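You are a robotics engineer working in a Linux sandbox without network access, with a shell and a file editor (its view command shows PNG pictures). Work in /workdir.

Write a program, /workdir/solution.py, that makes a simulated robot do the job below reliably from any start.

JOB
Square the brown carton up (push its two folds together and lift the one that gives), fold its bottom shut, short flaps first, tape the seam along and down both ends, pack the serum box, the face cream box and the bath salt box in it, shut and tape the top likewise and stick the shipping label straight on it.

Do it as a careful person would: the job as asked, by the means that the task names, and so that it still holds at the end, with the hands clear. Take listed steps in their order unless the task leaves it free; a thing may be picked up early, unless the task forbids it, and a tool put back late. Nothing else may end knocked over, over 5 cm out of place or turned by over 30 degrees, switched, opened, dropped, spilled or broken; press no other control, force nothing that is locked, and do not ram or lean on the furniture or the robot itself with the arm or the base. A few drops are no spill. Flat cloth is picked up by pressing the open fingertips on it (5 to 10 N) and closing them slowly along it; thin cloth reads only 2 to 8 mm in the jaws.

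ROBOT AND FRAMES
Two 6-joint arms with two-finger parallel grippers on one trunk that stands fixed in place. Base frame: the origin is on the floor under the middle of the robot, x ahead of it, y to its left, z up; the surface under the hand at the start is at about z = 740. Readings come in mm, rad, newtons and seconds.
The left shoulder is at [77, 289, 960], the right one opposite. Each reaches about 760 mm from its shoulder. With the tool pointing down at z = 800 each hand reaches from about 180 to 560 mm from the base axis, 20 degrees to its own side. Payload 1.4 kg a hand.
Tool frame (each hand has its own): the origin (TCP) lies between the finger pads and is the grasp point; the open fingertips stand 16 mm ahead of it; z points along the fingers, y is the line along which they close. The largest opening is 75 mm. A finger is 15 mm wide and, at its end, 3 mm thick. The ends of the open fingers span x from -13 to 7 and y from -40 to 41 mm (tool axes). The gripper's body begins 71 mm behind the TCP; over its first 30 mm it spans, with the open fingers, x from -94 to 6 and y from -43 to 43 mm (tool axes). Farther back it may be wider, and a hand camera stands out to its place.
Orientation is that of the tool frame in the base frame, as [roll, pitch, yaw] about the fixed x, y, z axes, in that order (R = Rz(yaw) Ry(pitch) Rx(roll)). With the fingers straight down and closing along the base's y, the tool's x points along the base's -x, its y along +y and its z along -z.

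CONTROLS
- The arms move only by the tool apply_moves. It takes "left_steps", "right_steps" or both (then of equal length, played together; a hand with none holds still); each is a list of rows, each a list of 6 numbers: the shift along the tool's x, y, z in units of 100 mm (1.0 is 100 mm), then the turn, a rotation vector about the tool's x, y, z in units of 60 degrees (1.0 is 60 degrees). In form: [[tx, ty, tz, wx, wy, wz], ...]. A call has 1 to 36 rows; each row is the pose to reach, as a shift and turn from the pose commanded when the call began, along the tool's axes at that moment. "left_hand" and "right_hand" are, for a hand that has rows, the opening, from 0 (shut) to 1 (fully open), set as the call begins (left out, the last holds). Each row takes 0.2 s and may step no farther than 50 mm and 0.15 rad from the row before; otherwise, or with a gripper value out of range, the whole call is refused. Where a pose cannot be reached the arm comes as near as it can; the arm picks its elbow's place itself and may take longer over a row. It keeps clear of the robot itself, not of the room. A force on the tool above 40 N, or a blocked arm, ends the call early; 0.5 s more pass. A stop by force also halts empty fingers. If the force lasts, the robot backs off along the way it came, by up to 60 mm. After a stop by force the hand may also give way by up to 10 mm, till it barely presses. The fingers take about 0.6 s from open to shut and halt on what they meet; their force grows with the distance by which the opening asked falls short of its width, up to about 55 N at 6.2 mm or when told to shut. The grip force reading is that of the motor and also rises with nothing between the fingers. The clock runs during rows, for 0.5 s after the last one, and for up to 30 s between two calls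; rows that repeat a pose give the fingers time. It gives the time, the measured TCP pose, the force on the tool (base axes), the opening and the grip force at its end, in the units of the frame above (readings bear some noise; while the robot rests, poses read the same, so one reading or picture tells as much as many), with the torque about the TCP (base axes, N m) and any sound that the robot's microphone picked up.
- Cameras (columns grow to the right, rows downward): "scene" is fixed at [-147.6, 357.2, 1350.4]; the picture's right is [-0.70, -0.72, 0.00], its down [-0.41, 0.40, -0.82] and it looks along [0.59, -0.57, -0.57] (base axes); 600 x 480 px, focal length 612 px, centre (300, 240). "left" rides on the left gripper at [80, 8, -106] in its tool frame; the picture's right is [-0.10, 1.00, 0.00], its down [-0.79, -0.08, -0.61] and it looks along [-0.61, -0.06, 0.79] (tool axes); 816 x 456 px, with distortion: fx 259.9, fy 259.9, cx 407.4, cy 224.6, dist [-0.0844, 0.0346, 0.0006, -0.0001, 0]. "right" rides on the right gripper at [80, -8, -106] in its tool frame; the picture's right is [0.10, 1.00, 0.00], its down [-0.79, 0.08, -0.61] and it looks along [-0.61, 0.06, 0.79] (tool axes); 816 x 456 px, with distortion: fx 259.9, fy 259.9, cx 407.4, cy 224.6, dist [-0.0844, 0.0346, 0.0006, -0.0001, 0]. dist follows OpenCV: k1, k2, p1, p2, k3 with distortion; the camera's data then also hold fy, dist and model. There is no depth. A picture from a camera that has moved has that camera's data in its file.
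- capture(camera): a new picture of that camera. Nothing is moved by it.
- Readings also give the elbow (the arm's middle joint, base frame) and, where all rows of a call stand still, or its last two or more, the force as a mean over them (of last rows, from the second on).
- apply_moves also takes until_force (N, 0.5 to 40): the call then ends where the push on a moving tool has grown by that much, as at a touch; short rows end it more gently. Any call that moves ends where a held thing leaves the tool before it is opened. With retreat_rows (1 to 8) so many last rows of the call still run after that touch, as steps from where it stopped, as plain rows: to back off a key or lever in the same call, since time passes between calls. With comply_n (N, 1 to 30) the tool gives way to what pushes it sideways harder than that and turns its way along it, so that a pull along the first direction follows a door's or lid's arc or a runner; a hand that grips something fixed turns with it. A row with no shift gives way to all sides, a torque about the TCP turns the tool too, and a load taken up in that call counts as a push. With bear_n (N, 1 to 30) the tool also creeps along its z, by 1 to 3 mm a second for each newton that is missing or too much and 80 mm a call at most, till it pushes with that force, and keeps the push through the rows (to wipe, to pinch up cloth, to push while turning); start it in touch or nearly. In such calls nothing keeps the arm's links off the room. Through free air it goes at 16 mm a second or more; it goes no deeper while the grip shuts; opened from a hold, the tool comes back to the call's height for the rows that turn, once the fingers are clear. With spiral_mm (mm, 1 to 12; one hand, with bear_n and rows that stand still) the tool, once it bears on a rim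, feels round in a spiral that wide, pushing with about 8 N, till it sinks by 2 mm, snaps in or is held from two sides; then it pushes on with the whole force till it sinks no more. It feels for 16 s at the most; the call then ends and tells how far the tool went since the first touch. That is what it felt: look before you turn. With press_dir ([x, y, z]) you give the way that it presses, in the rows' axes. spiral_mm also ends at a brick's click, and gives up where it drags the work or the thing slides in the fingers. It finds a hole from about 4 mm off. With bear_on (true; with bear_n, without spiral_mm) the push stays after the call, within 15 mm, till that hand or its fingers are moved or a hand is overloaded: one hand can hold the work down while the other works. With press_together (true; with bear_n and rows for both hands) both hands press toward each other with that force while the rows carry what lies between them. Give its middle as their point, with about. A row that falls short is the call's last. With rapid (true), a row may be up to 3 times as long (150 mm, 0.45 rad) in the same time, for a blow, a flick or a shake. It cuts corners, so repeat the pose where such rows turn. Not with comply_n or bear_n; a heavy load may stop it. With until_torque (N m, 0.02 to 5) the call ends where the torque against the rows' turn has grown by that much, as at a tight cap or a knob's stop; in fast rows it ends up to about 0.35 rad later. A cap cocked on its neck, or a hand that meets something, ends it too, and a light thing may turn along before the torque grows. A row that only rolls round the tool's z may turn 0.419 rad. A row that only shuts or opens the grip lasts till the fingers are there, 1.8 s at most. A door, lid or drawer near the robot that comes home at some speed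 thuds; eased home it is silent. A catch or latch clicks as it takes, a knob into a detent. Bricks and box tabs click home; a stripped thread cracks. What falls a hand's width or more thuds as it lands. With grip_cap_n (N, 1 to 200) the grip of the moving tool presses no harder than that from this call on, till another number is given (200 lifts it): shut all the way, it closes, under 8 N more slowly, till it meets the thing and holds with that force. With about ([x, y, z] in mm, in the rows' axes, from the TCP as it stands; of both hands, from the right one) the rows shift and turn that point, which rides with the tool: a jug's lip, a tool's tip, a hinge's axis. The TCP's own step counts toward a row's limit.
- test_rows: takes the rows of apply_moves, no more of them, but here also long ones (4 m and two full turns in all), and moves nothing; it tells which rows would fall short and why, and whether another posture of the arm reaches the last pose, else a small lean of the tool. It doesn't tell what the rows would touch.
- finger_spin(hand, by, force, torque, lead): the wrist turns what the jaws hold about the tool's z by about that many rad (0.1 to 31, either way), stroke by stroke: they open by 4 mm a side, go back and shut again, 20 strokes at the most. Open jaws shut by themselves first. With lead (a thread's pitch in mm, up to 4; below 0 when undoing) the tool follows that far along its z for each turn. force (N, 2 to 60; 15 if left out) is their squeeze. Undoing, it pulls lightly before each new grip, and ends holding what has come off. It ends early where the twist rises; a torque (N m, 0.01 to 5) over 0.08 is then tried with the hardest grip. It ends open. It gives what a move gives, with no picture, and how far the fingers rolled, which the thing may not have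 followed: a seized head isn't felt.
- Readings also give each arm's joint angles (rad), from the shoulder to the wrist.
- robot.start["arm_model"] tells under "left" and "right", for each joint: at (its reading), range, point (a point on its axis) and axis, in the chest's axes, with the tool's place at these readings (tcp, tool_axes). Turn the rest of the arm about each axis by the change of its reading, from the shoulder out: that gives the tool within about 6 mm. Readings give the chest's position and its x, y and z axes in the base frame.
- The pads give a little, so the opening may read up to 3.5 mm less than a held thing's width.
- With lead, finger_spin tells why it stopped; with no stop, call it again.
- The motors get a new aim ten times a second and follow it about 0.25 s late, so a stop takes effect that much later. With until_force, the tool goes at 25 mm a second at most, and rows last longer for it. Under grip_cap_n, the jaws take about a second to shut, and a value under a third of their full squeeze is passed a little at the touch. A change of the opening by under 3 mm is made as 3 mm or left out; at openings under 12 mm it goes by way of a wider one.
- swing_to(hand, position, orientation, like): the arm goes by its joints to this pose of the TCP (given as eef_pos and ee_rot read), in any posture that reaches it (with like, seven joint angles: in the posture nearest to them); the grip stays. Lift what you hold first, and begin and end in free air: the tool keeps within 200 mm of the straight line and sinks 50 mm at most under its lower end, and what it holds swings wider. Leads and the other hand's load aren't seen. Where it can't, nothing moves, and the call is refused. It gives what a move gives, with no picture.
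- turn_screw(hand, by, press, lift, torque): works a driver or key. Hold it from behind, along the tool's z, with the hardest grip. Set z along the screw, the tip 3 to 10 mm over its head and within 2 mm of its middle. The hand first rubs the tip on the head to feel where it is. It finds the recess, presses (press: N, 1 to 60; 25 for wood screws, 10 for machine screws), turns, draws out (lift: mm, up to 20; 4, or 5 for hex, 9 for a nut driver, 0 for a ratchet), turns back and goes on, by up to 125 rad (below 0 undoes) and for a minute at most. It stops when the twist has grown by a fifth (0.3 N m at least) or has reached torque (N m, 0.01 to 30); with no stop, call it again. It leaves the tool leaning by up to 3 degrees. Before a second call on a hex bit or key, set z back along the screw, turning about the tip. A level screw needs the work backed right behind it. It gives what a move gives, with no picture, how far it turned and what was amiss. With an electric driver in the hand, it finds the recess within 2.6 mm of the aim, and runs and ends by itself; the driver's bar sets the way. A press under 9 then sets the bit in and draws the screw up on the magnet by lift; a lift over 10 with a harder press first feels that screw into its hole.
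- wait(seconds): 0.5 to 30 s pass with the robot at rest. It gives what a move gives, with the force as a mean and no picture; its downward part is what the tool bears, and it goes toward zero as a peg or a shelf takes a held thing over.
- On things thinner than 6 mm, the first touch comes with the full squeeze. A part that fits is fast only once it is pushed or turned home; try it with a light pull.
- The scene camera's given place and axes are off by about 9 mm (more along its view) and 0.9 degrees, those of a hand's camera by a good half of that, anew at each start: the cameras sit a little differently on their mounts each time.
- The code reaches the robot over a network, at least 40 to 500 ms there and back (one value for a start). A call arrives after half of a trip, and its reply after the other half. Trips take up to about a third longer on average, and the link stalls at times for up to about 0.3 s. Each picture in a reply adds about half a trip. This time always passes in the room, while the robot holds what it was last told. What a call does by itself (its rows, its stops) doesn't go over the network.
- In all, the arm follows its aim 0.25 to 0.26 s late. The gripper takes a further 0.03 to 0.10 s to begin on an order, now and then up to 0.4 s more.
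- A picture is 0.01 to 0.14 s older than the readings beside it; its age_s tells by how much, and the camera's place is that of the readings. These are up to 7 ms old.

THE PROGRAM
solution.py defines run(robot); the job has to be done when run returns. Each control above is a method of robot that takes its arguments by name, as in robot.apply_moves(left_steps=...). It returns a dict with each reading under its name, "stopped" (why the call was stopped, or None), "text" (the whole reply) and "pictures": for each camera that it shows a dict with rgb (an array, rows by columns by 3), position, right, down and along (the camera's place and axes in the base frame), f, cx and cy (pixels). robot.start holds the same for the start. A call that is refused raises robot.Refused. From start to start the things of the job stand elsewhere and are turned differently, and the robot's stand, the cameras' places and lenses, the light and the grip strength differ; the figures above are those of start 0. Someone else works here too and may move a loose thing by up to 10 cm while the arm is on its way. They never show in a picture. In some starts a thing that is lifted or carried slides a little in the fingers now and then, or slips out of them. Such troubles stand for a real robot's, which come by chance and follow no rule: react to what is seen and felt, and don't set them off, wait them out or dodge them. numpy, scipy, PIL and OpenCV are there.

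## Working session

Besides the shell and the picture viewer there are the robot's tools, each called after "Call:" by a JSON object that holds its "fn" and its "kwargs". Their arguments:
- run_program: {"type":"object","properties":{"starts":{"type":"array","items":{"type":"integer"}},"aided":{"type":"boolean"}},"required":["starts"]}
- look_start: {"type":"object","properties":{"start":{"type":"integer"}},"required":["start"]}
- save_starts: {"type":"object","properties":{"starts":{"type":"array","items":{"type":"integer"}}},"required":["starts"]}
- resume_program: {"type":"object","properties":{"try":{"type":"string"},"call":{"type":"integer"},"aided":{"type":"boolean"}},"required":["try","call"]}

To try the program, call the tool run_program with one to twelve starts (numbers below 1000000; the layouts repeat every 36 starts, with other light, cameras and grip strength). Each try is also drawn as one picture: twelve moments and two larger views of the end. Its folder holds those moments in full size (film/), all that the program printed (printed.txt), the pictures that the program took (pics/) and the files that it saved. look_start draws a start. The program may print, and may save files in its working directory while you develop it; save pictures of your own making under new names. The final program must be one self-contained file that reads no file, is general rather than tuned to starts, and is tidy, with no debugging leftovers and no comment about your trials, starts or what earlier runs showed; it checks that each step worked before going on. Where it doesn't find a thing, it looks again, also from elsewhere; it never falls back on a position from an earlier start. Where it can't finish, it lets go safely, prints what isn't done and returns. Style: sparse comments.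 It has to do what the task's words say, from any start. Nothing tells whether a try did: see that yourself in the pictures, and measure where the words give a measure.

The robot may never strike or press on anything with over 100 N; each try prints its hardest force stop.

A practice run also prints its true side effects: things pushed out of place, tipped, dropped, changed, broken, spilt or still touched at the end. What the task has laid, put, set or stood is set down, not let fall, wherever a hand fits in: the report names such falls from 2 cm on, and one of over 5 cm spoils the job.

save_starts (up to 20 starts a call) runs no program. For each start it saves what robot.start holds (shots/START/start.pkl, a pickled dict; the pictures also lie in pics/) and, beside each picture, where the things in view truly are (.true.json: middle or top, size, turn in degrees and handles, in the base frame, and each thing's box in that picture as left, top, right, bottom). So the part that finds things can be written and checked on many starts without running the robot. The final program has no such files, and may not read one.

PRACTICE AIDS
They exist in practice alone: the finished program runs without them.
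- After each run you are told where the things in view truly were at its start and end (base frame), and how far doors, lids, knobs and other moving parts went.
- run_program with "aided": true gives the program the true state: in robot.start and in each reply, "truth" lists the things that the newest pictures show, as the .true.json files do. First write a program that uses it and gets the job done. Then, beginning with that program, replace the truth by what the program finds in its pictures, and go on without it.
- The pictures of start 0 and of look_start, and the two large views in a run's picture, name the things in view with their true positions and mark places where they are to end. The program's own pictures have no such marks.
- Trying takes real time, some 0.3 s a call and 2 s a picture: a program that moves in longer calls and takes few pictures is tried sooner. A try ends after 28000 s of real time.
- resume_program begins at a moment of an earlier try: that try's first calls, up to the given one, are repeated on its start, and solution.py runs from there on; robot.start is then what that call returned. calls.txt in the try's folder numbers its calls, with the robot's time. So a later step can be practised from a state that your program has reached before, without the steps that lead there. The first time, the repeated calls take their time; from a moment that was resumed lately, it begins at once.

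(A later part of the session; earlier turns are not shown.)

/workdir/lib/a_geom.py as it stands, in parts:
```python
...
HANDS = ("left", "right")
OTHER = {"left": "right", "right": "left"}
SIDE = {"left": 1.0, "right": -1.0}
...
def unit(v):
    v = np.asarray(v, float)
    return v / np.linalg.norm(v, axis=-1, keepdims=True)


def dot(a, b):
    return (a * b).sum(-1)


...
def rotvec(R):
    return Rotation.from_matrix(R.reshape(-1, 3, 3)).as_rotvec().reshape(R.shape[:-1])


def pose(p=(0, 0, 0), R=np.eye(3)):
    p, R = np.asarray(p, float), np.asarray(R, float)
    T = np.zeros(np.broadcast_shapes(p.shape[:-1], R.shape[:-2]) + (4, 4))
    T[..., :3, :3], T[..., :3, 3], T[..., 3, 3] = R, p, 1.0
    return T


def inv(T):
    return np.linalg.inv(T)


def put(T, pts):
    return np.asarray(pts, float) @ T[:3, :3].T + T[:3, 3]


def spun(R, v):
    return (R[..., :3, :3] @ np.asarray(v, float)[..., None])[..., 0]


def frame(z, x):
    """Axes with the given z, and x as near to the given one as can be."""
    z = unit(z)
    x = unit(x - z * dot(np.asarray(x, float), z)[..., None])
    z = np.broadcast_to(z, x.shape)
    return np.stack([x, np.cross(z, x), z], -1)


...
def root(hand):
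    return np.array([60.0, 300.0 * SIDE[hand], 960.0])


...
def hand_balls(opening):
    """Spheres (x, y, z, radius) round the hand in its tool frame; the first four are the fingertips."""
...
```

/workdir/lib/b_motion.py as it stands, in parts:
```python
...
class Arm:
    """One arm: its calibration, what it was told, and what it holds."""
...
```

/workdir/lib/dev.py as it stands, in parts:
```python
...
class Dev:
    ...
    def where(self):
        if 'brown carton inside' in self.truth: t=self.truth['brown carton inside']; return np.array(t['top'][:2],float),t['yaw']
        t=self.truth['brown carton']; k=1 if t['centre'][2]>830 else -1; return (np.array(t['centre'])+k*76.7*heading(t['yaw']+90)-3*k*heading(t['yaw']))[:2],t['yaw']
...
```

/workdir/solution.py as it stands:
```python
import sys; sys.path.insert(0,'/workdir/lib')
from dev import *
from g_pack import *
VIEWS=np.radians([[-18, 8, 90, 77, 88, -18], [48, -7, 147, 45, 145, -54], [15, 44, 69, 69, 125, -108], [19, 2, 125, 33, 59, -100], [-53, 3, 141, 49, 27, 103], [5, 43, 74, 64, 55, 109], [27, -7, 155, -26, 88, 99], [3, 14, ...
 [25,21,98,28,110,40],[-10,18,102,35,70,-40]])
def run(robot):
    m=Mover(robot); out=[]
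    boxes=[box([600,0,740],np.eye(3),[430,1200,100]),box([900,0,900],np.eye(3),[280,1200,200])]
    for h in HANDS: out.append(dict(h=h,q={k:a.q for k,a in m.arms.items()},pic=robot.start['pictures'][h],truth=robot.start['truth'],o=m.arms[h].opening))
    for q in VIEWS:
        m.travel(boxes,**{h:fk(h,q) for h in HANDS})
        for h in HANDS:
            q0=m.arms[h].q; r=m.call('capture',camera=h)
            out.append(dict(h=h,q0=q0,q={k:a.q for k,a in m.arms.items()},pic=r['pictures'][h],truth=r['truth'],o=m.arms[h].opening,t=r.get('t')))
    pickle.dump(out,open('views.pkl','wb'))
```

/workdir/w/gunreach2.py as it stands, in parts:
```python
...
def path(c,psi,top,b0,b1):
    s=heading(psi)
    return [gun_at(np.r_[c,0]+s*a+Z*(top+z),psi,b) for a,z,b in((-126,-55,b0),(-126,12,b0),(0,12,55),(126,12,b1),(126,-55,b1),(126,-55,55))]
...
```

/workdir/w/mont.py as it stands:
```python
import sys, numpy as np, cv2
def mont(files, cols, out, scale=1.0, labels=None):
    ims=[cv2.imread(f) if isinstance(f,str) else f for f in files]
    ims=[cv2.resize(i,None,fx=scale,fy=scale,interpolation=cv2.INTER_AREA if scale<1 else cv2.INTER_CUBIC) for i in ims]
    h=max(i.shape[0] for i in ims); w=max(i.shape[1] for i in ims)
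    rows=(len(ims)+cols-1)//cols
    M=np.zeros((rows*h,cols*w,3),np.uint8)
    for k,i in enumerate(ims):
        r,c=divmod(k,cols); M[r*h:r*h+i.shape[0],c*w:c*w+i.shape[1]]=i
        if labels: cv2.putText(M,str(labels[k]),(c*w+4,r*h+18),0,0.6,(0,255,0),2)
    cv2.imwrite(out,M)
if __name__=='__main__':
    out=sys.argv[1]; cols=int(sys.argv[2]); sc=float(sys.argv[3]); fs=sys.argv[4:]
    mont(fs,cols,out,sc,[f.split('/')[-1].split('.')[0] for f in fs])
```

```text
start 32: the program ran to its end; ended at 35 s after 34 calls; force stops 0; side effects: none; picture: runs/075_start32/film.png
truly, at the start (base frame, mm): serum box middle [446.0, 137.0, 759.0], turned -79.0 degrees; brown carton inside top [510.0, -87.0, 818.0], turned -108.0 degrees; face cream box middle [520.0, 235.0, 760.0], turned -90.0 degrees; bath salt box middle [552.0, 143.0, 756.0], turned -25.0 degrees; shipping label middle [649.0, 160.0, 815.0], turned -90.0 degrees; brown carton back bottom flap middle [422.0, -216.0, 751.0], turned to 0.0 degrees (shut 90.0, open 0.0); brown carton front bottom flap middle [468.0, -73.0, 742.0], turned to 0.0 degrees (shut 90.0, open 0.0); brown carton left bottom flap middle [482.0, -41.0, 748.0], turned to 0.0 degrees (shut 90.0, open 0.0); brown carton right bottom flap middle [415.0, -251.0, 744.0], turned to -0.0 degrees (shut 90.0, open 0.0); brown carton back wall middle [506.0, -243.0, 751.0], turned to 178.0 degrees (shut 90.0, open 0.0); brown carton left wall middle [563.0, -67.0, 748.0], turned to 2.0 degrees (shut 90.0, open 0.0); brown carton right wall middle [496.0, -277.0, 744.0], turned to 2.0 degrees (shut 90.0, open 0.0); brown carton back top flap middle [591.0, -270.0, 751.0], turned to 0.0 degrees (shut 90.0, open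 0.0); label feeder middle [675.0, 160.0, 777.0], turned -90.0 degrees; brown carton front top flap middle [637.0, -127.0, 742.0], turned to 0.0 degrees (shut 90.0, open 0.0); brown carton left top flap middle [644.0, -93.0, 748.0], turned to 0.0 degrees (shut 90.0, open 0.0)
truly, at the end (base frame, mm): brown carton middle [552.0, -100.0, 742.0], turned -108.0 degrees; serum box middle [446.0, 137.0, 759.0], turned -79.0 degrees; brown carton inside top [510.0, -87.0, 818.0], turned -108.0 degrees; face cream box middle [520.0, 235.0, 760.0], turned -90.0 degrees; bath salt box middle [552.0, 143.0, 756.0], turned -25.0 degrees; shipping label middle [649.0, 160.0, 815.0], turned -90.0 degrees; brown carton right wall middle [496.0, -277.0, 744.0], turned to 2.0 degrees (shut 90.0, open 0.0); brown carton back wall middle [506.0, -243.0, 751.0], turned to 178.0 degrees (shut 90.0, open 0.0); brown carton right bottom flap middle [415.0, -251.0, 744.0], turned to -0.0 degrees (shut 90.0, open 0.0); brown carton right top flap middle [577.0, -302.0, 744.0], turned to -0.0 degrees (shut 90.0, open 0.0); brown carton back bottom flap middle [422.0, -216.0, 751.0], turned to 0.0 degrees (shut 90.0, open 0.0); brown carton back top flap middle [591.0, -270.0, 751.0], turned to 0.0 degrees (shut 90.0, open 0.0); red tape gun middle [546.0, -524.0, 769.0], turned 0.0 degrees; label feeder middle [675.0, 160.0, 777.0], turned -90.0 degrees; brown carton front bottom flap middle [468.0, -73.0, 742.0], turned to 0.0 degrees (shut 90.0, open 0.0); brown carton front top flap middle [637.0, -127.0, 742.0], turned to 0.0 degrees (shut 90.0, open 0.0)
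truly, parts that move: brown carton back bottom flap turns from 90 (shut) to 0 (open) degrees: 0 at the start, 0 to 0 on the way, 0 at the end; brown carton front bottom flap turns from 90 (shut) to 0 (open) degrees: 0 at the start, 0 to 0 on the way, 0 at the end; brown carton left bottom flap turns from 90 (shut) to 0 (open) degrees: 0 at the start, 0 to 0 on the way, 0 at the end; brown carton right bottom flap turns from 90 (shut) to 0 (open) degrees: -0 at the start, -0 to -0 on the way, -0 at the end; brown carton back wall turns from 90 (shut) to 0 (open) degrees: 178 at the start, 178 to 178 on the way, 178 at the end; brown carton left wall turns from 90 (shut) to 0 (open) degrees: 2 at the start, 2 to 2 on the way, 2 at the end; brown carton right wall turns from 90 (shut) to 0 (open) degrees: 2 at the start, 2 to 2 on the way, 2 at the end; brown carton back top flap turns from 90 (shut) to 0 (open) degrees: 0 at the start, 0 to 0 on the way, 0 at the end
```

```bash
cd /workdir; cp solution.py w/exp_views.py
python w/mont.py w/a.png 4 0.49 $(ls runs/075_start23/pics/*.png | grep -v scene | sort -t/ -k4 -n | head -24)
```

```text
(no output)
```

View /workdir/w/a.png

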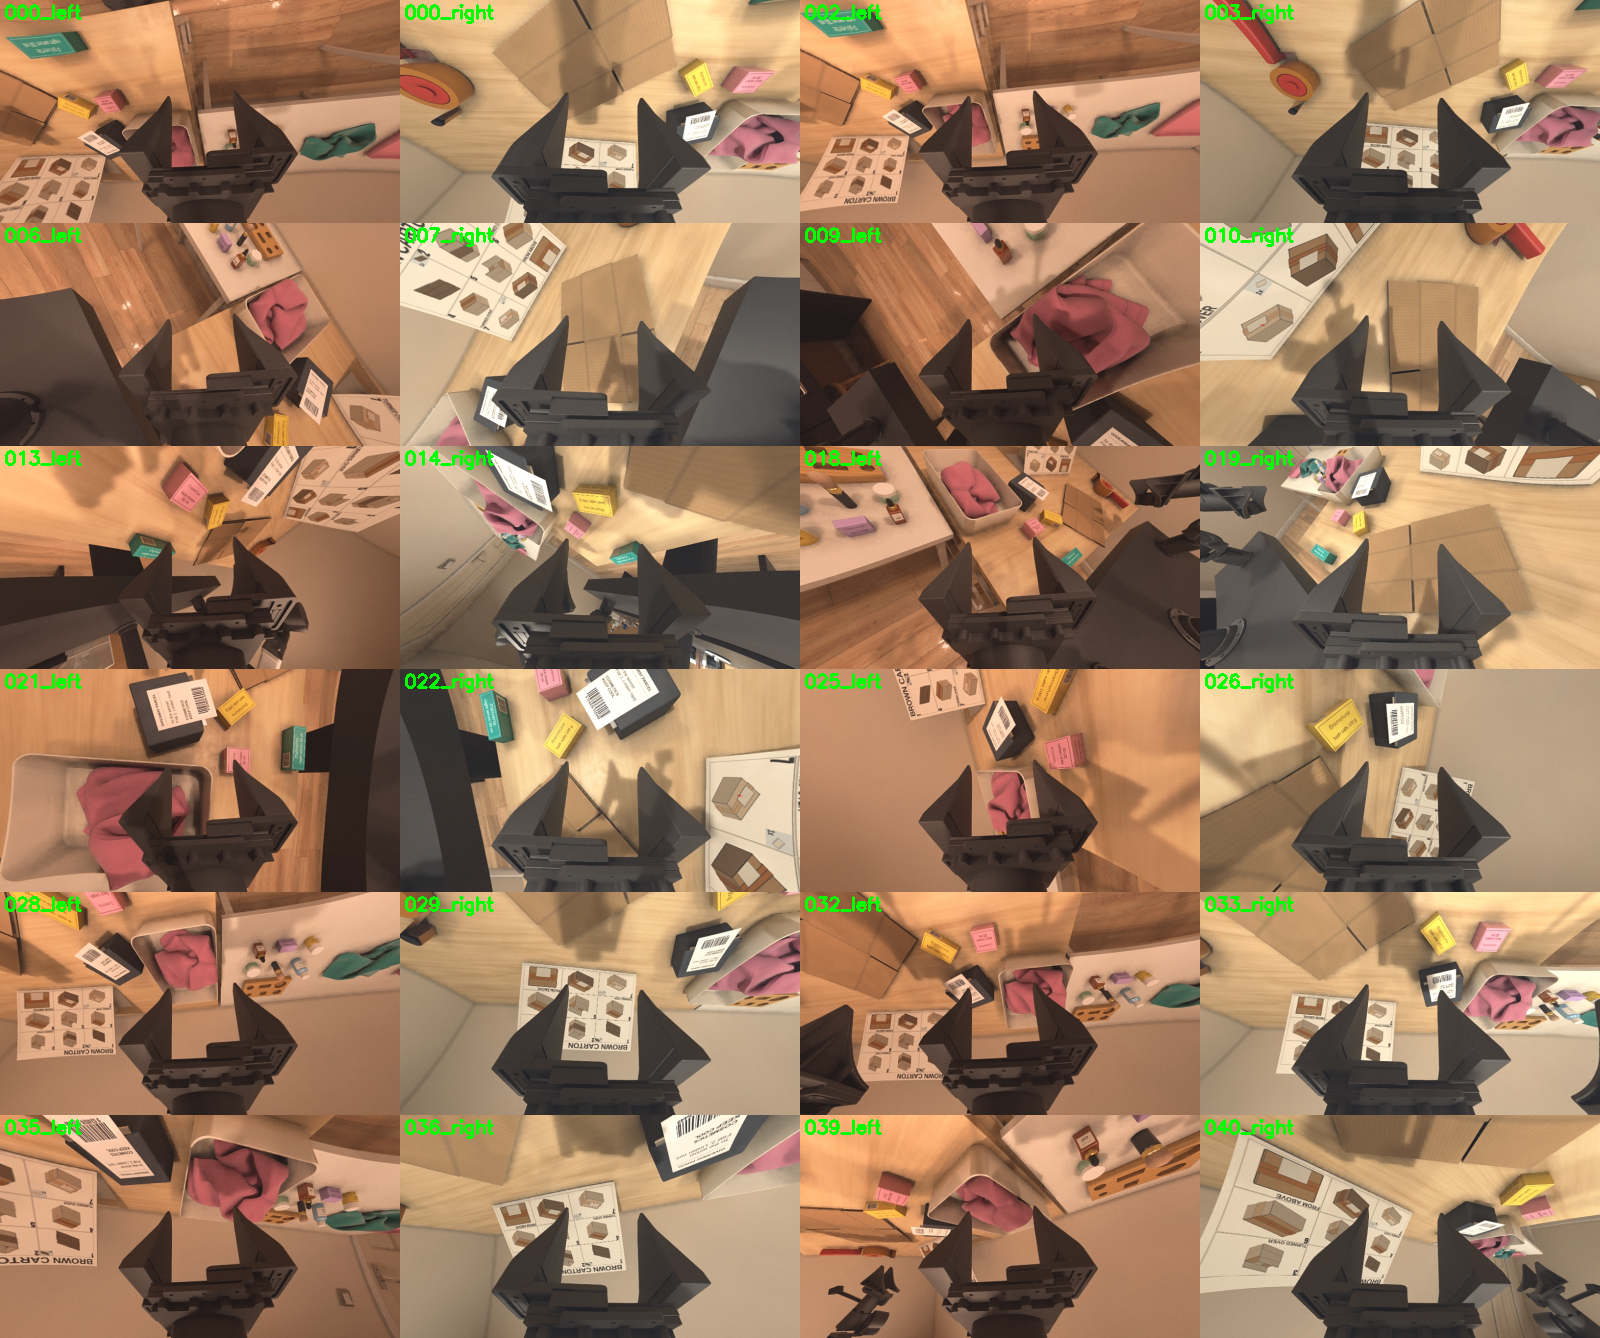

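```bash
cd /workdir; python - <<'E'
import sys; sys.path.insert(0,'/workdir/lib')
from dev import *
import glob
np.set_printoptions(precision=3,suppress=True,linewidth=190)
for s in (0,1,3,4,6,9,11,17,22,23,30,32):
    V=pickle.load(open(f'runs/075_start{s}/views.pkl','rb'))
    for v in V[4:6]:
        p=v['pic']; C=pose(p['position'],np.c_[p['right'],p['down'],p['along']]); M=inv(fk(v['h'],v['q'][v['h']]))@C
        print(s,v['h'][0],p['rgb'].shape[:2],p['f'],p.get('fy'),p['cx'],p['cy'],p.get('dist'),M[:3,3].round(1),M[:3,2],np.abs(v['q0']-v['q'][v['h']]).max())
print([k for k in p if k!='rgb'],p['right'],p['position'],v['q'])
E
```

```text
0 l (456, 816) 259.9 259.9 407.4 224.6 [-0.084  0.035  0.001 -0.     0.   ] [  79.2    7.3 -106.6] [-0.609 -0.058  0.791] 0.0
0 r (456, 816) 259.9 259.9 407.4 224.6 [-0.084  0.035  0.001 -0.     0.   ] [  80.7   -9.1 -104.7] [-0.611  0.06   0.79 ] 0.0
1 l (456, 816) 259.9 259.9 407.4 224.6 [-0.084  0.035  0.001 -0.     0.   ] [  79.3    7.2 -106. ] [-0.61  -0.058  0.791] 0.0
1 r (456, 816) 259.9 259.9 407.4 224.6 [-0.084  0.035  0.001 -0.     0.   ] [  80.3   -7.5 -105.6] [-0.608  0.06   0.791] 0.0
3 l (456, 816) 259.9 259.9 407.4 224.6 [-0.084  0.035  0.001 -0.     0.   ] [  78.7    7.3 -106.3] [-0.61  -0.061  0.79 ] 0.0
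3 r (456, 816) 259.9 259.9 407.4 224.6 [-0.084  0.035  0.001 -0.     0.   ] [  79.8   -8.7 -105.5] [-0.61  0.06  0.79] 0.0
4 l (456, 816) 259.9 259.9 407.4 224.6 [-0.084  0.035  0.001 -0.     0.   ] [  78.6    8.2 -106.5] [-0.612 -0.059  0.789] 0.0
4 r (456, 816) 259.9 259.9 407.4 224.6 [-0.084  0.035  0.001 -0.     0.   ] [  78.4   -9.1 -106.7] [-0.608  0.055  0.792] 0.0
6 l (456, 816) 259.9 259.9 407.4 224.6 [-0.084  0.035  0.001 -0.     0.   ] [  79.4    7.2 -106.2] [-0.608 -0.062  0.791] 0.0
6 r (456, 816) 259.9 259.9 407.4 224.6 [-0.084  0.035  0.001 -0.     0.   ] [  80.    -8.1 -105.7] [-0.611  0.059  0.79 ] 0.0
9 l (456, 816) 259.9 259.9 407.4 224.6 [-0.084  0.035  0.001 -0.     0.   ] [  79.5    7.6 -105.8] [-0.609 -0.059  0.791] 0.0
9 r (456, 816) 259.9 259.9 407.4 224.6 [-0.084  0.035  0.001 -0.     0.   ] [  80.2   -6.6 -106.2] [-0.609  0.059  0.791] 0.0
11 l (456, 816) 259.9 259.9 407.4 224.6 [-0.084  0.035  0.001 -0.     0.   ] [  79.6    7.5 -106.2] [-0.608 -0.061  0.791] 0.0
11 r (456, 816) 259.9 259.9 407.4 224.6 [-0.084  0.035  0.001 -0.     0.   ] [  80.1   -7.2 -105.7] [-0.608  0.061  0.792] 0.0
17 l (456, 816) 259.9 259.9 407.4 224.6 [-0.084  0.035  0.001 -0.     0.   ] [  79.3    7.5 -106.5] [-0.61  -0.062  0.79 ] 0.0
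17 r (456, 816) 259.9 259.9 407.4 224.6 [-0.084  0.035  0.001 -0.     0.   ] [  79.7   -8.7 -105.1] [-0.609  0.064  0.79 ] 0.0
22 l (456, 816) 259.9 259.9 407.4 224.6 [-0.084  0.035  0.001 -0.     0.   ] [  79.     8.  -105.6] [-0.609 -0.062  0.791] 0.0
22 r (456, 816) 259.9 259.9 407.4 224.6 [-0.084  0.035  0.001 -0.     0.   ] [  78.7   -7.2 -107.5] [-0.609  0.062  0.791] 0.0
23 l (456, 816) 259.9 259.9 407.4 224.6 [-0.084  0.035  0.001 -0.     0.   ] [  78.9    8.1 -106.2] [-0.61 -0.06  0.79] 0.0
23 r (456, 816) 259.9 259.9 407.4 224.6 [-0.084  0.035  0.001 -0.     0.   ] [  78.6   -8.5 -107.1] [-0.61   0.059  0.791] 0.0
30 l (456, 816) 259.9 259.9 407.4 224.6 [-0.084  0.035  0.001 -0.     0.   ] [  79.5    7.5 -105.8] [-0.608 -0.06   0.791] 0.0
30 r (456, 816) 259.9 259.9 407.4 224.6 [-0.084  0.035  0.001 -0.     0.   ] [  80.2   -5.7 -106. ] [-0.609  0.061  0.791] 0.0
32 l (456, 816) 259.9 259.9 407.4 224.6 [-0.084  0.035  0.001 -0.     0.   ] [  79.5    8.  -106. ] [-0.609 -0.06   0.791] 0.0
32 r (456, 816) 259.9 259.9 407.4 224.6 [-0.084  0.035  0.001 -0.     0.   ] [  79.1   -7.1 -107.3] [-0.611  0.061  0.79 ] 0.0
['position', 'right', 'down', 'along', 'f', 'cx', 'cy', 'fy', 'dist', 'model', 'age_s'] [-0.817 -0.467 -0.338] [ 221.4 -282.  1055.8] {'left': array([ 0.831, -0.126,  2.569,  0.766,  2.525, -0.956]), 'right': array([ 0.838, -0.127,  2.566,  0.792,  2.524, -0.935])}
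```

```bash
cd /workdir; cat > lib/b2_cam.py <<'E'
from b_motion import *


# ---------------------------------------------------------------- the hand cameras

def nominal_mount(hand):
    return pose([79.5, 7.7 * SIDE[hand], -106.0], frame([-0.6092, -0.0597 * SIDE[hand], 0.7908], [-0.0975 * SIDE[hand], 0.9952, 0.0]))


def nudge(x):
    return pose(x[:3], Rotation.from_rotvec(x[3:6]).as_matrix())


class View:
    """A hand camera's picture, with the arms as they stood."""

    def __init__(self, picture, arm, other):
        self.rgb, self.arm, self.q, self.opening = picture["rgb"], arm, arm.q, arm.opening
        self.other, self.other_q = other, other.q
        self.K = np.array([[picture["f"], 0, picture["cx"]], [0, picture.get("fy", picture["f"]), picture["cy"]], [0, 0, 1.0]])
        self.dist = np.array(picture.get("dist", np.zeros(5)), float)
        self.place(arm.at @ arm.mount)

    def place(self, T):
        self.T, self.eye = T, T[:3, 3]
        mask = np.zeros(self.rgb.shape[:2], np.uint8)
        B = hand_balls(self.opening)[:, :3]
        body = np.array([[x, y, z] for x in (-95, 12) for y in (-48, 48) for z in (-68, -105)])
        for part in (B[0:22:2], B[1:22:2], body):
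            cv2.fillConvexPoly(mask, cv2.convexHull(self.pixels(put(inv(self.arm.mount), part)).astype(np.int32)), 1)
        self.free = cv2.dilate(mask, np.ones((15, 15))) == 0

    def pixels(self, local):
        n = np.clip(local[..., :2] / np.maximum(local[..., 2:], 1e-3), -3, 3)
        r2 = dot(n, n)[..., None]
        k1, k2, p1, p2, _ = self.dist
        n = n * (1 + k1 * r2 + k2 * r2 * r2 + 2 * (n @ [p2, p1])[..., None]) + r2 * [p2, p1]
        return n * self.K.diagonal()[:2] + self.K[:2, 2]

    def project(self, P):
        return self.pixels((P - self.eye) @ self.T[:3, :3])

    def local_rays(self, uv):
        n = cv2.undistortPointsIter(np.asarray(uv, float).reshape(-1, 1, 2), self.K, self.dist, None, None, (3, 20, 1e-6))
        return unit(np.c_[n.reshape(-1, 2), np.ones(len(n))])
E
cat > w/vload.py <<'E'
import sys; sys.path.insert(0,'/workdir/lib'); sys.path.insert(0,'/workdir/w')
from b2_cam import *
import pickle,time
from mont import mont
np.set_printoptions(precision=2,suppress=True,linewidth=190)
STARTS=(0,1,3,4,6,9,11,17,22,23,30,32)
def load(s,run='075'):
    arms={h:Arm(h) for h in HANDS}; V=[]; truth={}
    for h in HANDS: arms[h].mount=nominal_mount(h)
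    for v in pickle.load(open(f'/workdir/runs/{run}_start{s}/views.pkl','rb')):
        for h in HANDS: arms[h].q=v['q'][h]; arms[h].opening=v['o']
        V.append(View(v['pic'],arms[v['h']],arms[OTHER[v['h']]])); truth.update({t['name']:t for t in v['truth']})
    return arms,V,truth
E
cat > /tmp/a.py <<'E'
import sys; sys.path.insert(0,'/workdir/w')
from vload import *
ims=[]
for s in (23,0,9):
    arms,V,tr=load(s)
    for v in V[2:4]:
        im=v.rgb[...,::-1].copy(); c,_=cv2.findContours((~v.free).astype(np.uint8),0,1); cv2.drawContours(im,c,-1,(0,255,0)); ims.append(im)
mont(ims,2,'/workdir/w/a.png',0.8)
E
python /tmp/a.py
```

```text
(no output)
```

View /workdir/w/a.png

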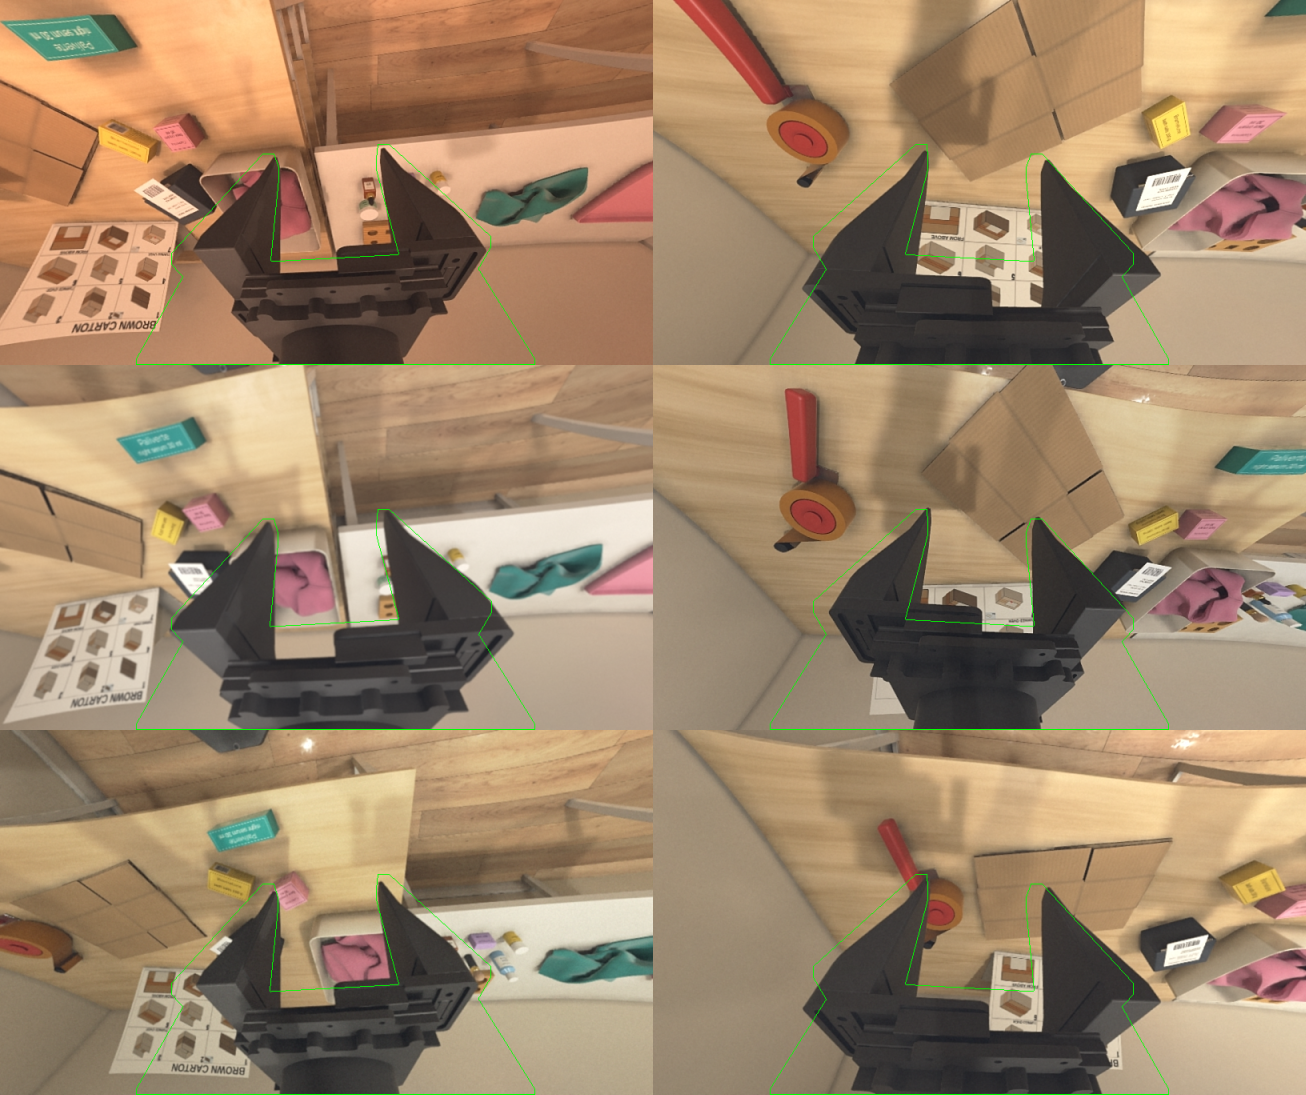

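```bash
cd /workdir; python - <<'E'
s=open('lib/b2_cam.py').read()
s=s.replace("""        body = np.array([[x, y, z] for x in (-95, 12) for y in (-48, 48) for z in (-68, -105)])
""","""        body = np.array([[x, y, z] for x in (-60, 8) for y in (-38, 38) for z in (-75, -105)])
""").replace("""        self.free = cv2.dilate(mask, np.ones((15, 15))) == 0
""","""        mask |= cv2.dilate(mask, np.ones((91, 91))) & (self.rgb[..., 0] < 92)
        self.free = cv2.dilate(mask, np.ones((9, 9))) == 0
""")
s+='''

def features(view):
    grey = cv2.cvtColor(view.rgb, cv2.COLOR_RGB2GRAY)
    points, codes = cv2.SIFT_create(1500, contrastThreshold=0.01, edgeThreshold=12).detectAndCompute(grey, view.free.astype(np.uint8))
    return view.local_rays([k.pt for k in points]), np.sqrt(codes / codes.sum(1, keepdims=True))


def skewness(a, b, t):
    """By what angle rays a and b, from eyes t apart, miss each other, and its weight."""
    at, bt = np.cross(a, t), np.cross(b, t)
    weight = 1 / np.sqrt(dot(at, at) + dot(bt, bt) + 100.0)
    return dot(a, bt) * weight, weight


def meeting(a, b, t):
    """How far along the rays a and b they come nearest."""
    c = dot(a, b)
    return np.stack([dot(a, t) - c * dot(b, t), c * dot(a, t) - dot(b, t)]) / np.maximum(1 - c * c, 1e-6)


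class Calibration:
    """Joint offsets, arm bases and camera mounts, from features that the views share."""

    SPREAD = np.r_[[0.035] * 6, 8, 8, 8, 0.01, 0.01, 1e-4, 7, 7, 7, 0.01, 0.01, 0.01]
    SLACK = np.r_[[0.7] * 3, [0.0015] * 3]

    def __init__(self, views):
        self.views, self.features = views, [features(v) for v in views]
        self.x = np.zeros(36 + 6 * len(views))
        self.spread = np.r_[self.SPREAD, self.SPREAD, np.tile(self.SLACK, len(views))]

    def arm_model(self, hand, x):
        x, at = x[18 * HANDS.index(hand):][:18], pose(root(hand))
        return at @ nudge(x[6:12]) @ inv(at), x[:6], nominal_mount(hand) @ nudge(x[12:])

    def poses(self, x):
        model = {h: self.arm_model(h, x) for h in HANDS}
        T = np.array([model[v.arm.hand][0] @ fk(v.arm.hand, v.q + model[v.arm.hand][1]) @ model[v.arm.hand][2] for v in self.views])
        slack = x[36:].reshape(-1, 6)
        return pose(T[:, :3, 3] + slack[:, :3], Rotation.from_rotvec(slack[:, 3:]).as_matrix() @ T[:, :3, :3])

    def match(self, gate, ratio):
        T, found = self.poses(self.x), []
        for i, j in itertools.combinations(range(len(T)), 2):
            (a, A), (b, B) = self.features[i], self.features[j]
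            like = A @ B.T
            k = like.argmax(1)
            rows = np.arange(len(k))
            mutual, best = like.argmax(0)[k] == rows, like[rows, k]
            like[rows, k] = 0
            a, b = a, b[k]
            wa, wb, t = a @ T[i, :3, :3].T, b @ T[j, :3, :3].T, T[j, :3, 3] - T[i, :3, 3]
            far = meeting(wa, wb, t)
            keep = mutual & (1 - best < ratio ** 2 * (1 - like.max(1))) & (np.abs(skewness(wa, wb, t)[0]) < gate)
            keep &= ((far > 60) & (far < 2500)).all(0) | (dot(wa, wb) > np.cos(gate))
            found.append(np.c_[np.tile([i, j], (keep.sum(), 1)), a[keep], b[keep]])
        found = np.concatenate(found)
        self.i, self.j, self.a, self.b = found[:, 0].astype(int), found[:, 1].astype(int), found[:, 2:5], found[:, 5:]

    def rays(self, T):
        return spun(T[self.i], self.a), spun(T[self.j], self.b), T[self.j, :3, 3] - T[self.i, :3, 3]

    def step(self, scale):
        T, n = self.poses(self.x), len(self.views)
        a, b, t = self.rays(T)
        self.miss, weight = skewness(a, b, t)
        shift = np.cross(a, b)
        J = np.zeros((len(a), n, 6))
        rows = np.arange(len(a))
        J[rows, self.i] = np.c_[-shift, np.cross(a, np.cross(b, t))] * weight[:, None]
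        J[rows, self.j] = np.c_[shift, np.cross(b, np.cross(t, a))] * weight[:, None]
        trust = 1 / (1 + (self.miss / scale) ** 2) / max(scale, 0.004)
        J = J.reshape(len(a), -1) * trust[:, None]
        moved = np.array([self.poses(self.x + 1e-5 * e) for e in np.eye(len(self.x))[:36]])
        D = np.concatenate([moved[..., :3, 3] - T[:, :3, 3], rotvec(moved[..., :3, :3] @ np.swapaxes(T[:, :3, :3], 1, 2))], -1)
        D = np.r_[D.reshape(36, -1) / 1e-5, np.eye(6 * n)]
        self.x -= np.linalg.solve(D @ (J.T @ J) @ D.T + np.diag(self.spread ** -2), D @ (J.T @ (self.miss * trust)) + self.x / self.spread ** 2)

    def solve(self):
        self.match(0.2, 0.75)
        for scale in np.geomspace(0.06, 0.003, 16):
            self.step(scale)
        print('   first', len(self.miss), (np.abs(self.miss) < .004).mean().round(2), end=' ')
        self.match(0.012, 0.85)
        for scale in (0.005, 0.004, 0.003, 0.003, 0.002, 0.002):
            self.step(scale)
        print('second', len(self.miss), (np.abs(self.miss) < .004).mean().round(2), np.median(np.abs(self.miss)).round(4) * 260)
'''
open('lib/b2_cam.py','w').write(s)
E
cat > w/tcal.py <<'E'
import sys; sys.path.insert(0,'/workdir/w')
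from vload import *
for s in map(int,sys.argv[1:]):
    arms,V,tr=load(s); t=time.time(); c=Calibration(V); t1=time.time(); c.solve()
    good=np.abs(c.miss)<.004
    print(s,round(t1-t,1),round(time.time()-t1,1),[len(f[0]) for f in c.features]); print('   ',np.bincount(np.r_[c.i[good],c.j[good]]))
    for k in (0,1):
        x=c.x[18*k:18*k+18]; print('   ',np.degrees(x[:6]),x[6:9].round(1),np.degrees(x[9:11]),x[12:15].round(1),np.degrees(x[15:]))
    sl=c.x[36:].reshape(-1,6); print('    slack',np.sqrt((sl[:,:3]**2).mean()).round(2),np.degrees(np.sqrt((sl[:,3:]**2).mean())).round(3))
    pickle.dump((c.x,c.i,c.j,c.a,c.b,c.miss),open(f'/tmp/cal{s}.pkl','wb'))
E
python w/tcal.py 0 23 9
```

```text
   first 3466 0.64 second 4082 0.83 0.312
0 3.2 6.3 [1194, 1049, 1228, 1079, 1173, 1154, 1242, 904, 1124, 1000, 1131, 1039, 934, 1024, 982, 539, 1163, 1098, 1089, 1065, 1103, 867, 868, 1073]
    [528 268 633 314 297 373 149 103 143 102 245 232 172 122 245 193 652 362 595 326 331 184  64 153]
    [ 1.2   0.29  0.41 -0.17 -0.54 -2.58] [-3.5  2.5 -0.3] [ 0.09 -0.16] [-0.8  2.1  3.3] [-0.42 -0.11  0.2 ]
    [-1.09 -0.1   1.48  3.64 -1.19 -1.47] [ 3.5 -2.5  0.3] [-0.07  0.16] [-3.7  4.6 -7.6] [-0.52  0.08 -0.03]
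    slack 0.31 0.047
   first 5671 0.69 second 6352 0.87 0.26
23 2.8 5.5 [1050, 1066, 1066, 1099, 1044, 1140, 1059, 1045, 960, 1029, 1093, 1036, 1112, 1098, 747, 664, 1147, 1045, 951, 1098, 1173, 1036, 975, 1149]
    [722 604 833 598 222 804  40 198 308 102 368 346 204 312 527 513 820 709 549 578 496 573 103 467]
    [-0.09  0.33 -0.25 -0.2  -1.62 -2.22] [ 0.2  4.1 -1.3] [0.39 0.17] [ -2.7   3.9 -10.3] [0.24 0.09 0.35]
    [ 0.05  0.68  0.75 -1.2  -0.29  2.44] [-0.2 -4.1  1.3] [-0.32 -0.17] [-5.8 -2.3  6.3] [-0.56  0.36  0.63]
    slack 0.35 0.062
   first 5263 0.7 second 6110 0.86 0.26
9 3.2 5.7 [994, 1121, 977, 1067, 1061, 1145, 1072, 988, 1014, 1113, 1155, 1097, 1067, 1037, 1146, 967, 1011, 1077, 1032, 1121, 1173, 1134, 1026, 1170]
    [392 429 538 399 337 602  90  30  58  79 333 288 142  77 914 652 666 682 664 793 806 730 227 580]
    [-1.41  0.21  0.77  3.06 -1.31 -2.45] [ 4.   1.4 -2.2] [ 0.14 -0.19] [ -1.6   0.7 -14.4] [-0.52  0.15  0.39]
    [ 1.22  0.06  0.93 -2.07 -0.04  0.77] [-4.  -1.4  2.2] [-0.02  0.19] [-4.8  0.7  5. ] [-0.33 -0.27 -0.04]
    slack 0.29 0.055
```

```bash
cd /workdir; (python w/tcal.py 1 3 4 6 > /tmp/o1 & python w/tcal.py 11 17 22 30 32 > /tmp/o2; wait; cat /tmp/o1 /tmp/o2 | grep -E 'first|slack' | paste - -)
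cat > /tmp/a.py <<'E'
import sys; sys.path.insert(0,'/workdir/w')
from vload import *
ims=[]
for s in STARTS[:6]:
    arms,V,tr=load(s); c=Calibration.__new__(Calibration); c.views=V; c.x,c.i,c.j,c.a,c.b,c.miss=pickle.load(open(f'/tmp/cal{s}.pkl','rb'))
    T=c.poses(c.x); a,b,t=c.rays(T); f=meeting(a,b,t); P=T[c.i,:3,3]+f[0][:,None]*a
    sig=f.max(0)*0.0015/np.sqrt(1-dot(a,b)**2+1e-9); ok=(np.abs(c.miss)<.003)&(sig<3)&(f.min(0)>60); P=P[ok]
    on=(np.abs(P[:,2]-740)<25)&(P[:,0]>200)&(P[:,0]<800)&(P[:,1]<250)
    print(s,len(P),np.histogram(P[on,2],np.arange(720,766,2))[0])
    im=np.full((400,620,3),255,np.uint8)
    for p in P:
        z=p[2]-740; col=(0,180,0) if abs(z)<6 else (200,200,200) if z<0 else (255,0,0) if z<20 else (0,140,255) if z<90 else (0,0,255)
        cv2.circle(im,(int((700-p[1])*.4),int((1100-p[0])*.4)),1,col,-1)
    cv2.rectangle(im,(0,0),(619,399),(0,0,0)); ims.append(im)
mont(ims,2,'/workdir/w/a.png',1,STARTS)
E
python /tmp/a.py
```

```text
   first 4112 0.68 second 5059 0.83 0.28600000000000003	    slack 0.32 0.053
   first 4828 0.68 second 5830 0.85 0.26	    slack 0.35 0.054
   first 5788 0.7 second 6736 0.87 0.23399999999999999	    slack 0.35 0.057
   first 3190 0.64 second 3630 0.84 0.26	    slack 0.22 0.034
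   first 4076 0.67 second 4789 0.84 0.26	    slack 0.27 0.04
   first 5064 0.69 second 5901 0.86 0.23399999999999999	    slack 0.27 0.054
   first 6061 0.72 second 7052 0.87 0.23399999999999999	    slack 0.27 0.053
   first 3977 0.61 second 4491 0.82 0.312	    slack 0.29 0.045
   first 4540 0.69 second 5517 0.84 0.28600000000000003	    slack 0.33 0.064
0 1274 [ 0  1  4  3  4  3  7  8 11 21 19 23 18 19 31 33 13 21 19 13  5  8]
1 1935 [ 5  4  9  9 16 32 35 30 37 30 31 29 54 48 40 23 20 22 17 24 25 18]
3 2138 [ 0  1  2  3  1  2  7  9 18 27 26 23 19 32 32 36 36 26 27 29 17 14]
4 3282 [ 0  0  1  2  1  3  1  5  8 14 33 12 12 17 15 16 24 39 63 30 19 25]
6 1365 [ 1  1  1  5  4  5  4  8 17 13  8 10 17 25 13 20 12 18 14  6 10 10]
9 2676 [ 1  0  3  7  8 19 19 36 33 47 43 34 26 34 51 74 57 28 14 17 14 16]
```

View /workdir/w/a.png

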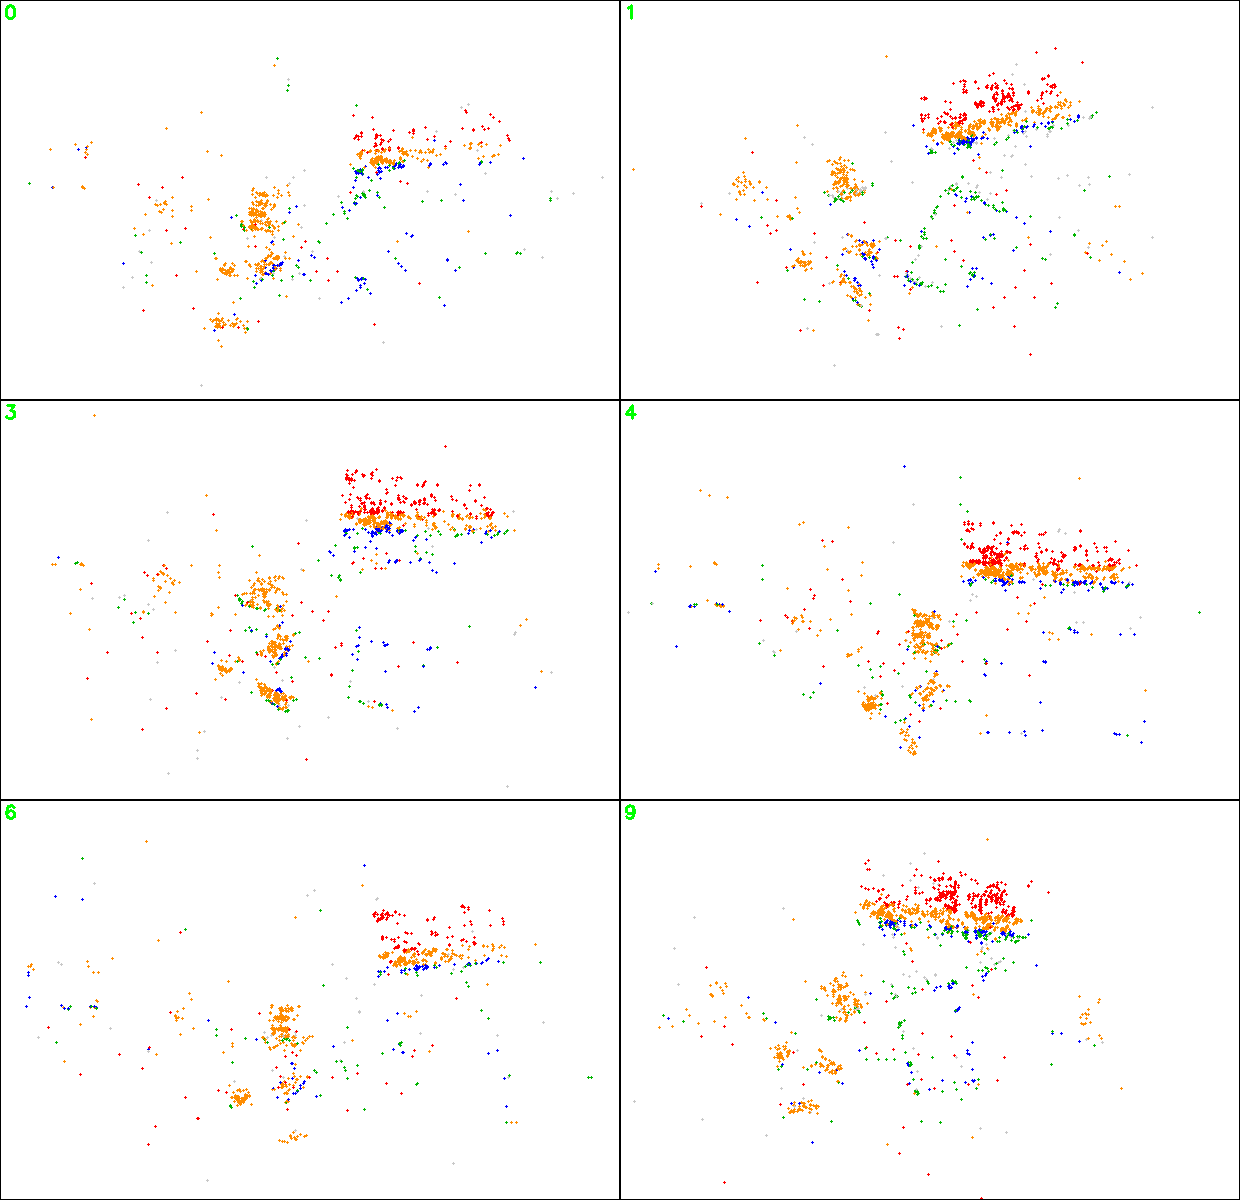

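```bash
cd /workdir; cat >> w/vload.py <<'E'
def loadcal(s):
    arms,V,tr=load(s); c=Calibration.__new__(Calibration); c.views=V; c.x,c.i,c.j,c.a,c.b,c.miss=pickle.load(open(f'/tmp/cal{s}.pkl','rb'))
    for h in HANDS: arms[h].base,arms[h].offset,arms[h].mount=c.arm_model(h,c.x)
    for v,T in zip(V,c.poses(c.x)): v.place(T)
    return arms,V,tr,c
E
cat > /tmp/a.py <<'E'
import sys; sys.path.insert(0,'/workdir/w')
from vload import *
def ortho(v,z,res=2.):
    P=np.stack([*np.meshgrid(np.arange(900,100,-res),np.arange(550,-800,-res),indexing='ij')],-1); P=np.concatenate([P,np.full(P.shape[:2]+(1,),z)],-1)
    uv=v.project(P).astype(np.float32); d=P-v.eye
    ok=cv2.remap(v.free.astype(np.uint8),uv,None,0)&(d@v.T[:3,2]>20)&(-d[...,2]>.45*np.linalg.norm(d,axis=-1))
    return cv2.remap(v.rgb,uv,None,1).astype(np.float32),ok>0
ims=[]
for s in STARTS:
    arms,V,tr,c=loadcal(s)
    O=[ortho(v,750) for v in V]; A=[]
    for im,ok in O:
        sub=im[100:320,150:600][ok[100:320,150:600]]
        g=np.median(sub,0) if len(sub)>2000 else np.nan*np.ones(3)
        A.append(np.where(ok[...,None],im/g*[200,165,120],np.nan))
    M=np.nan_to_num(np.nanmedian(np.array(A,np.float32),0)); ims.append(np.clip(M,0,255).astype(np.uint8)[...,::-1].copy())
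    if len(ims)==6: break
mont(ims,2,'/workdir/w/a.png',1,STARTS)
E
python /tmp/a.py 2>/dev/null
```

```text
(no output)
```

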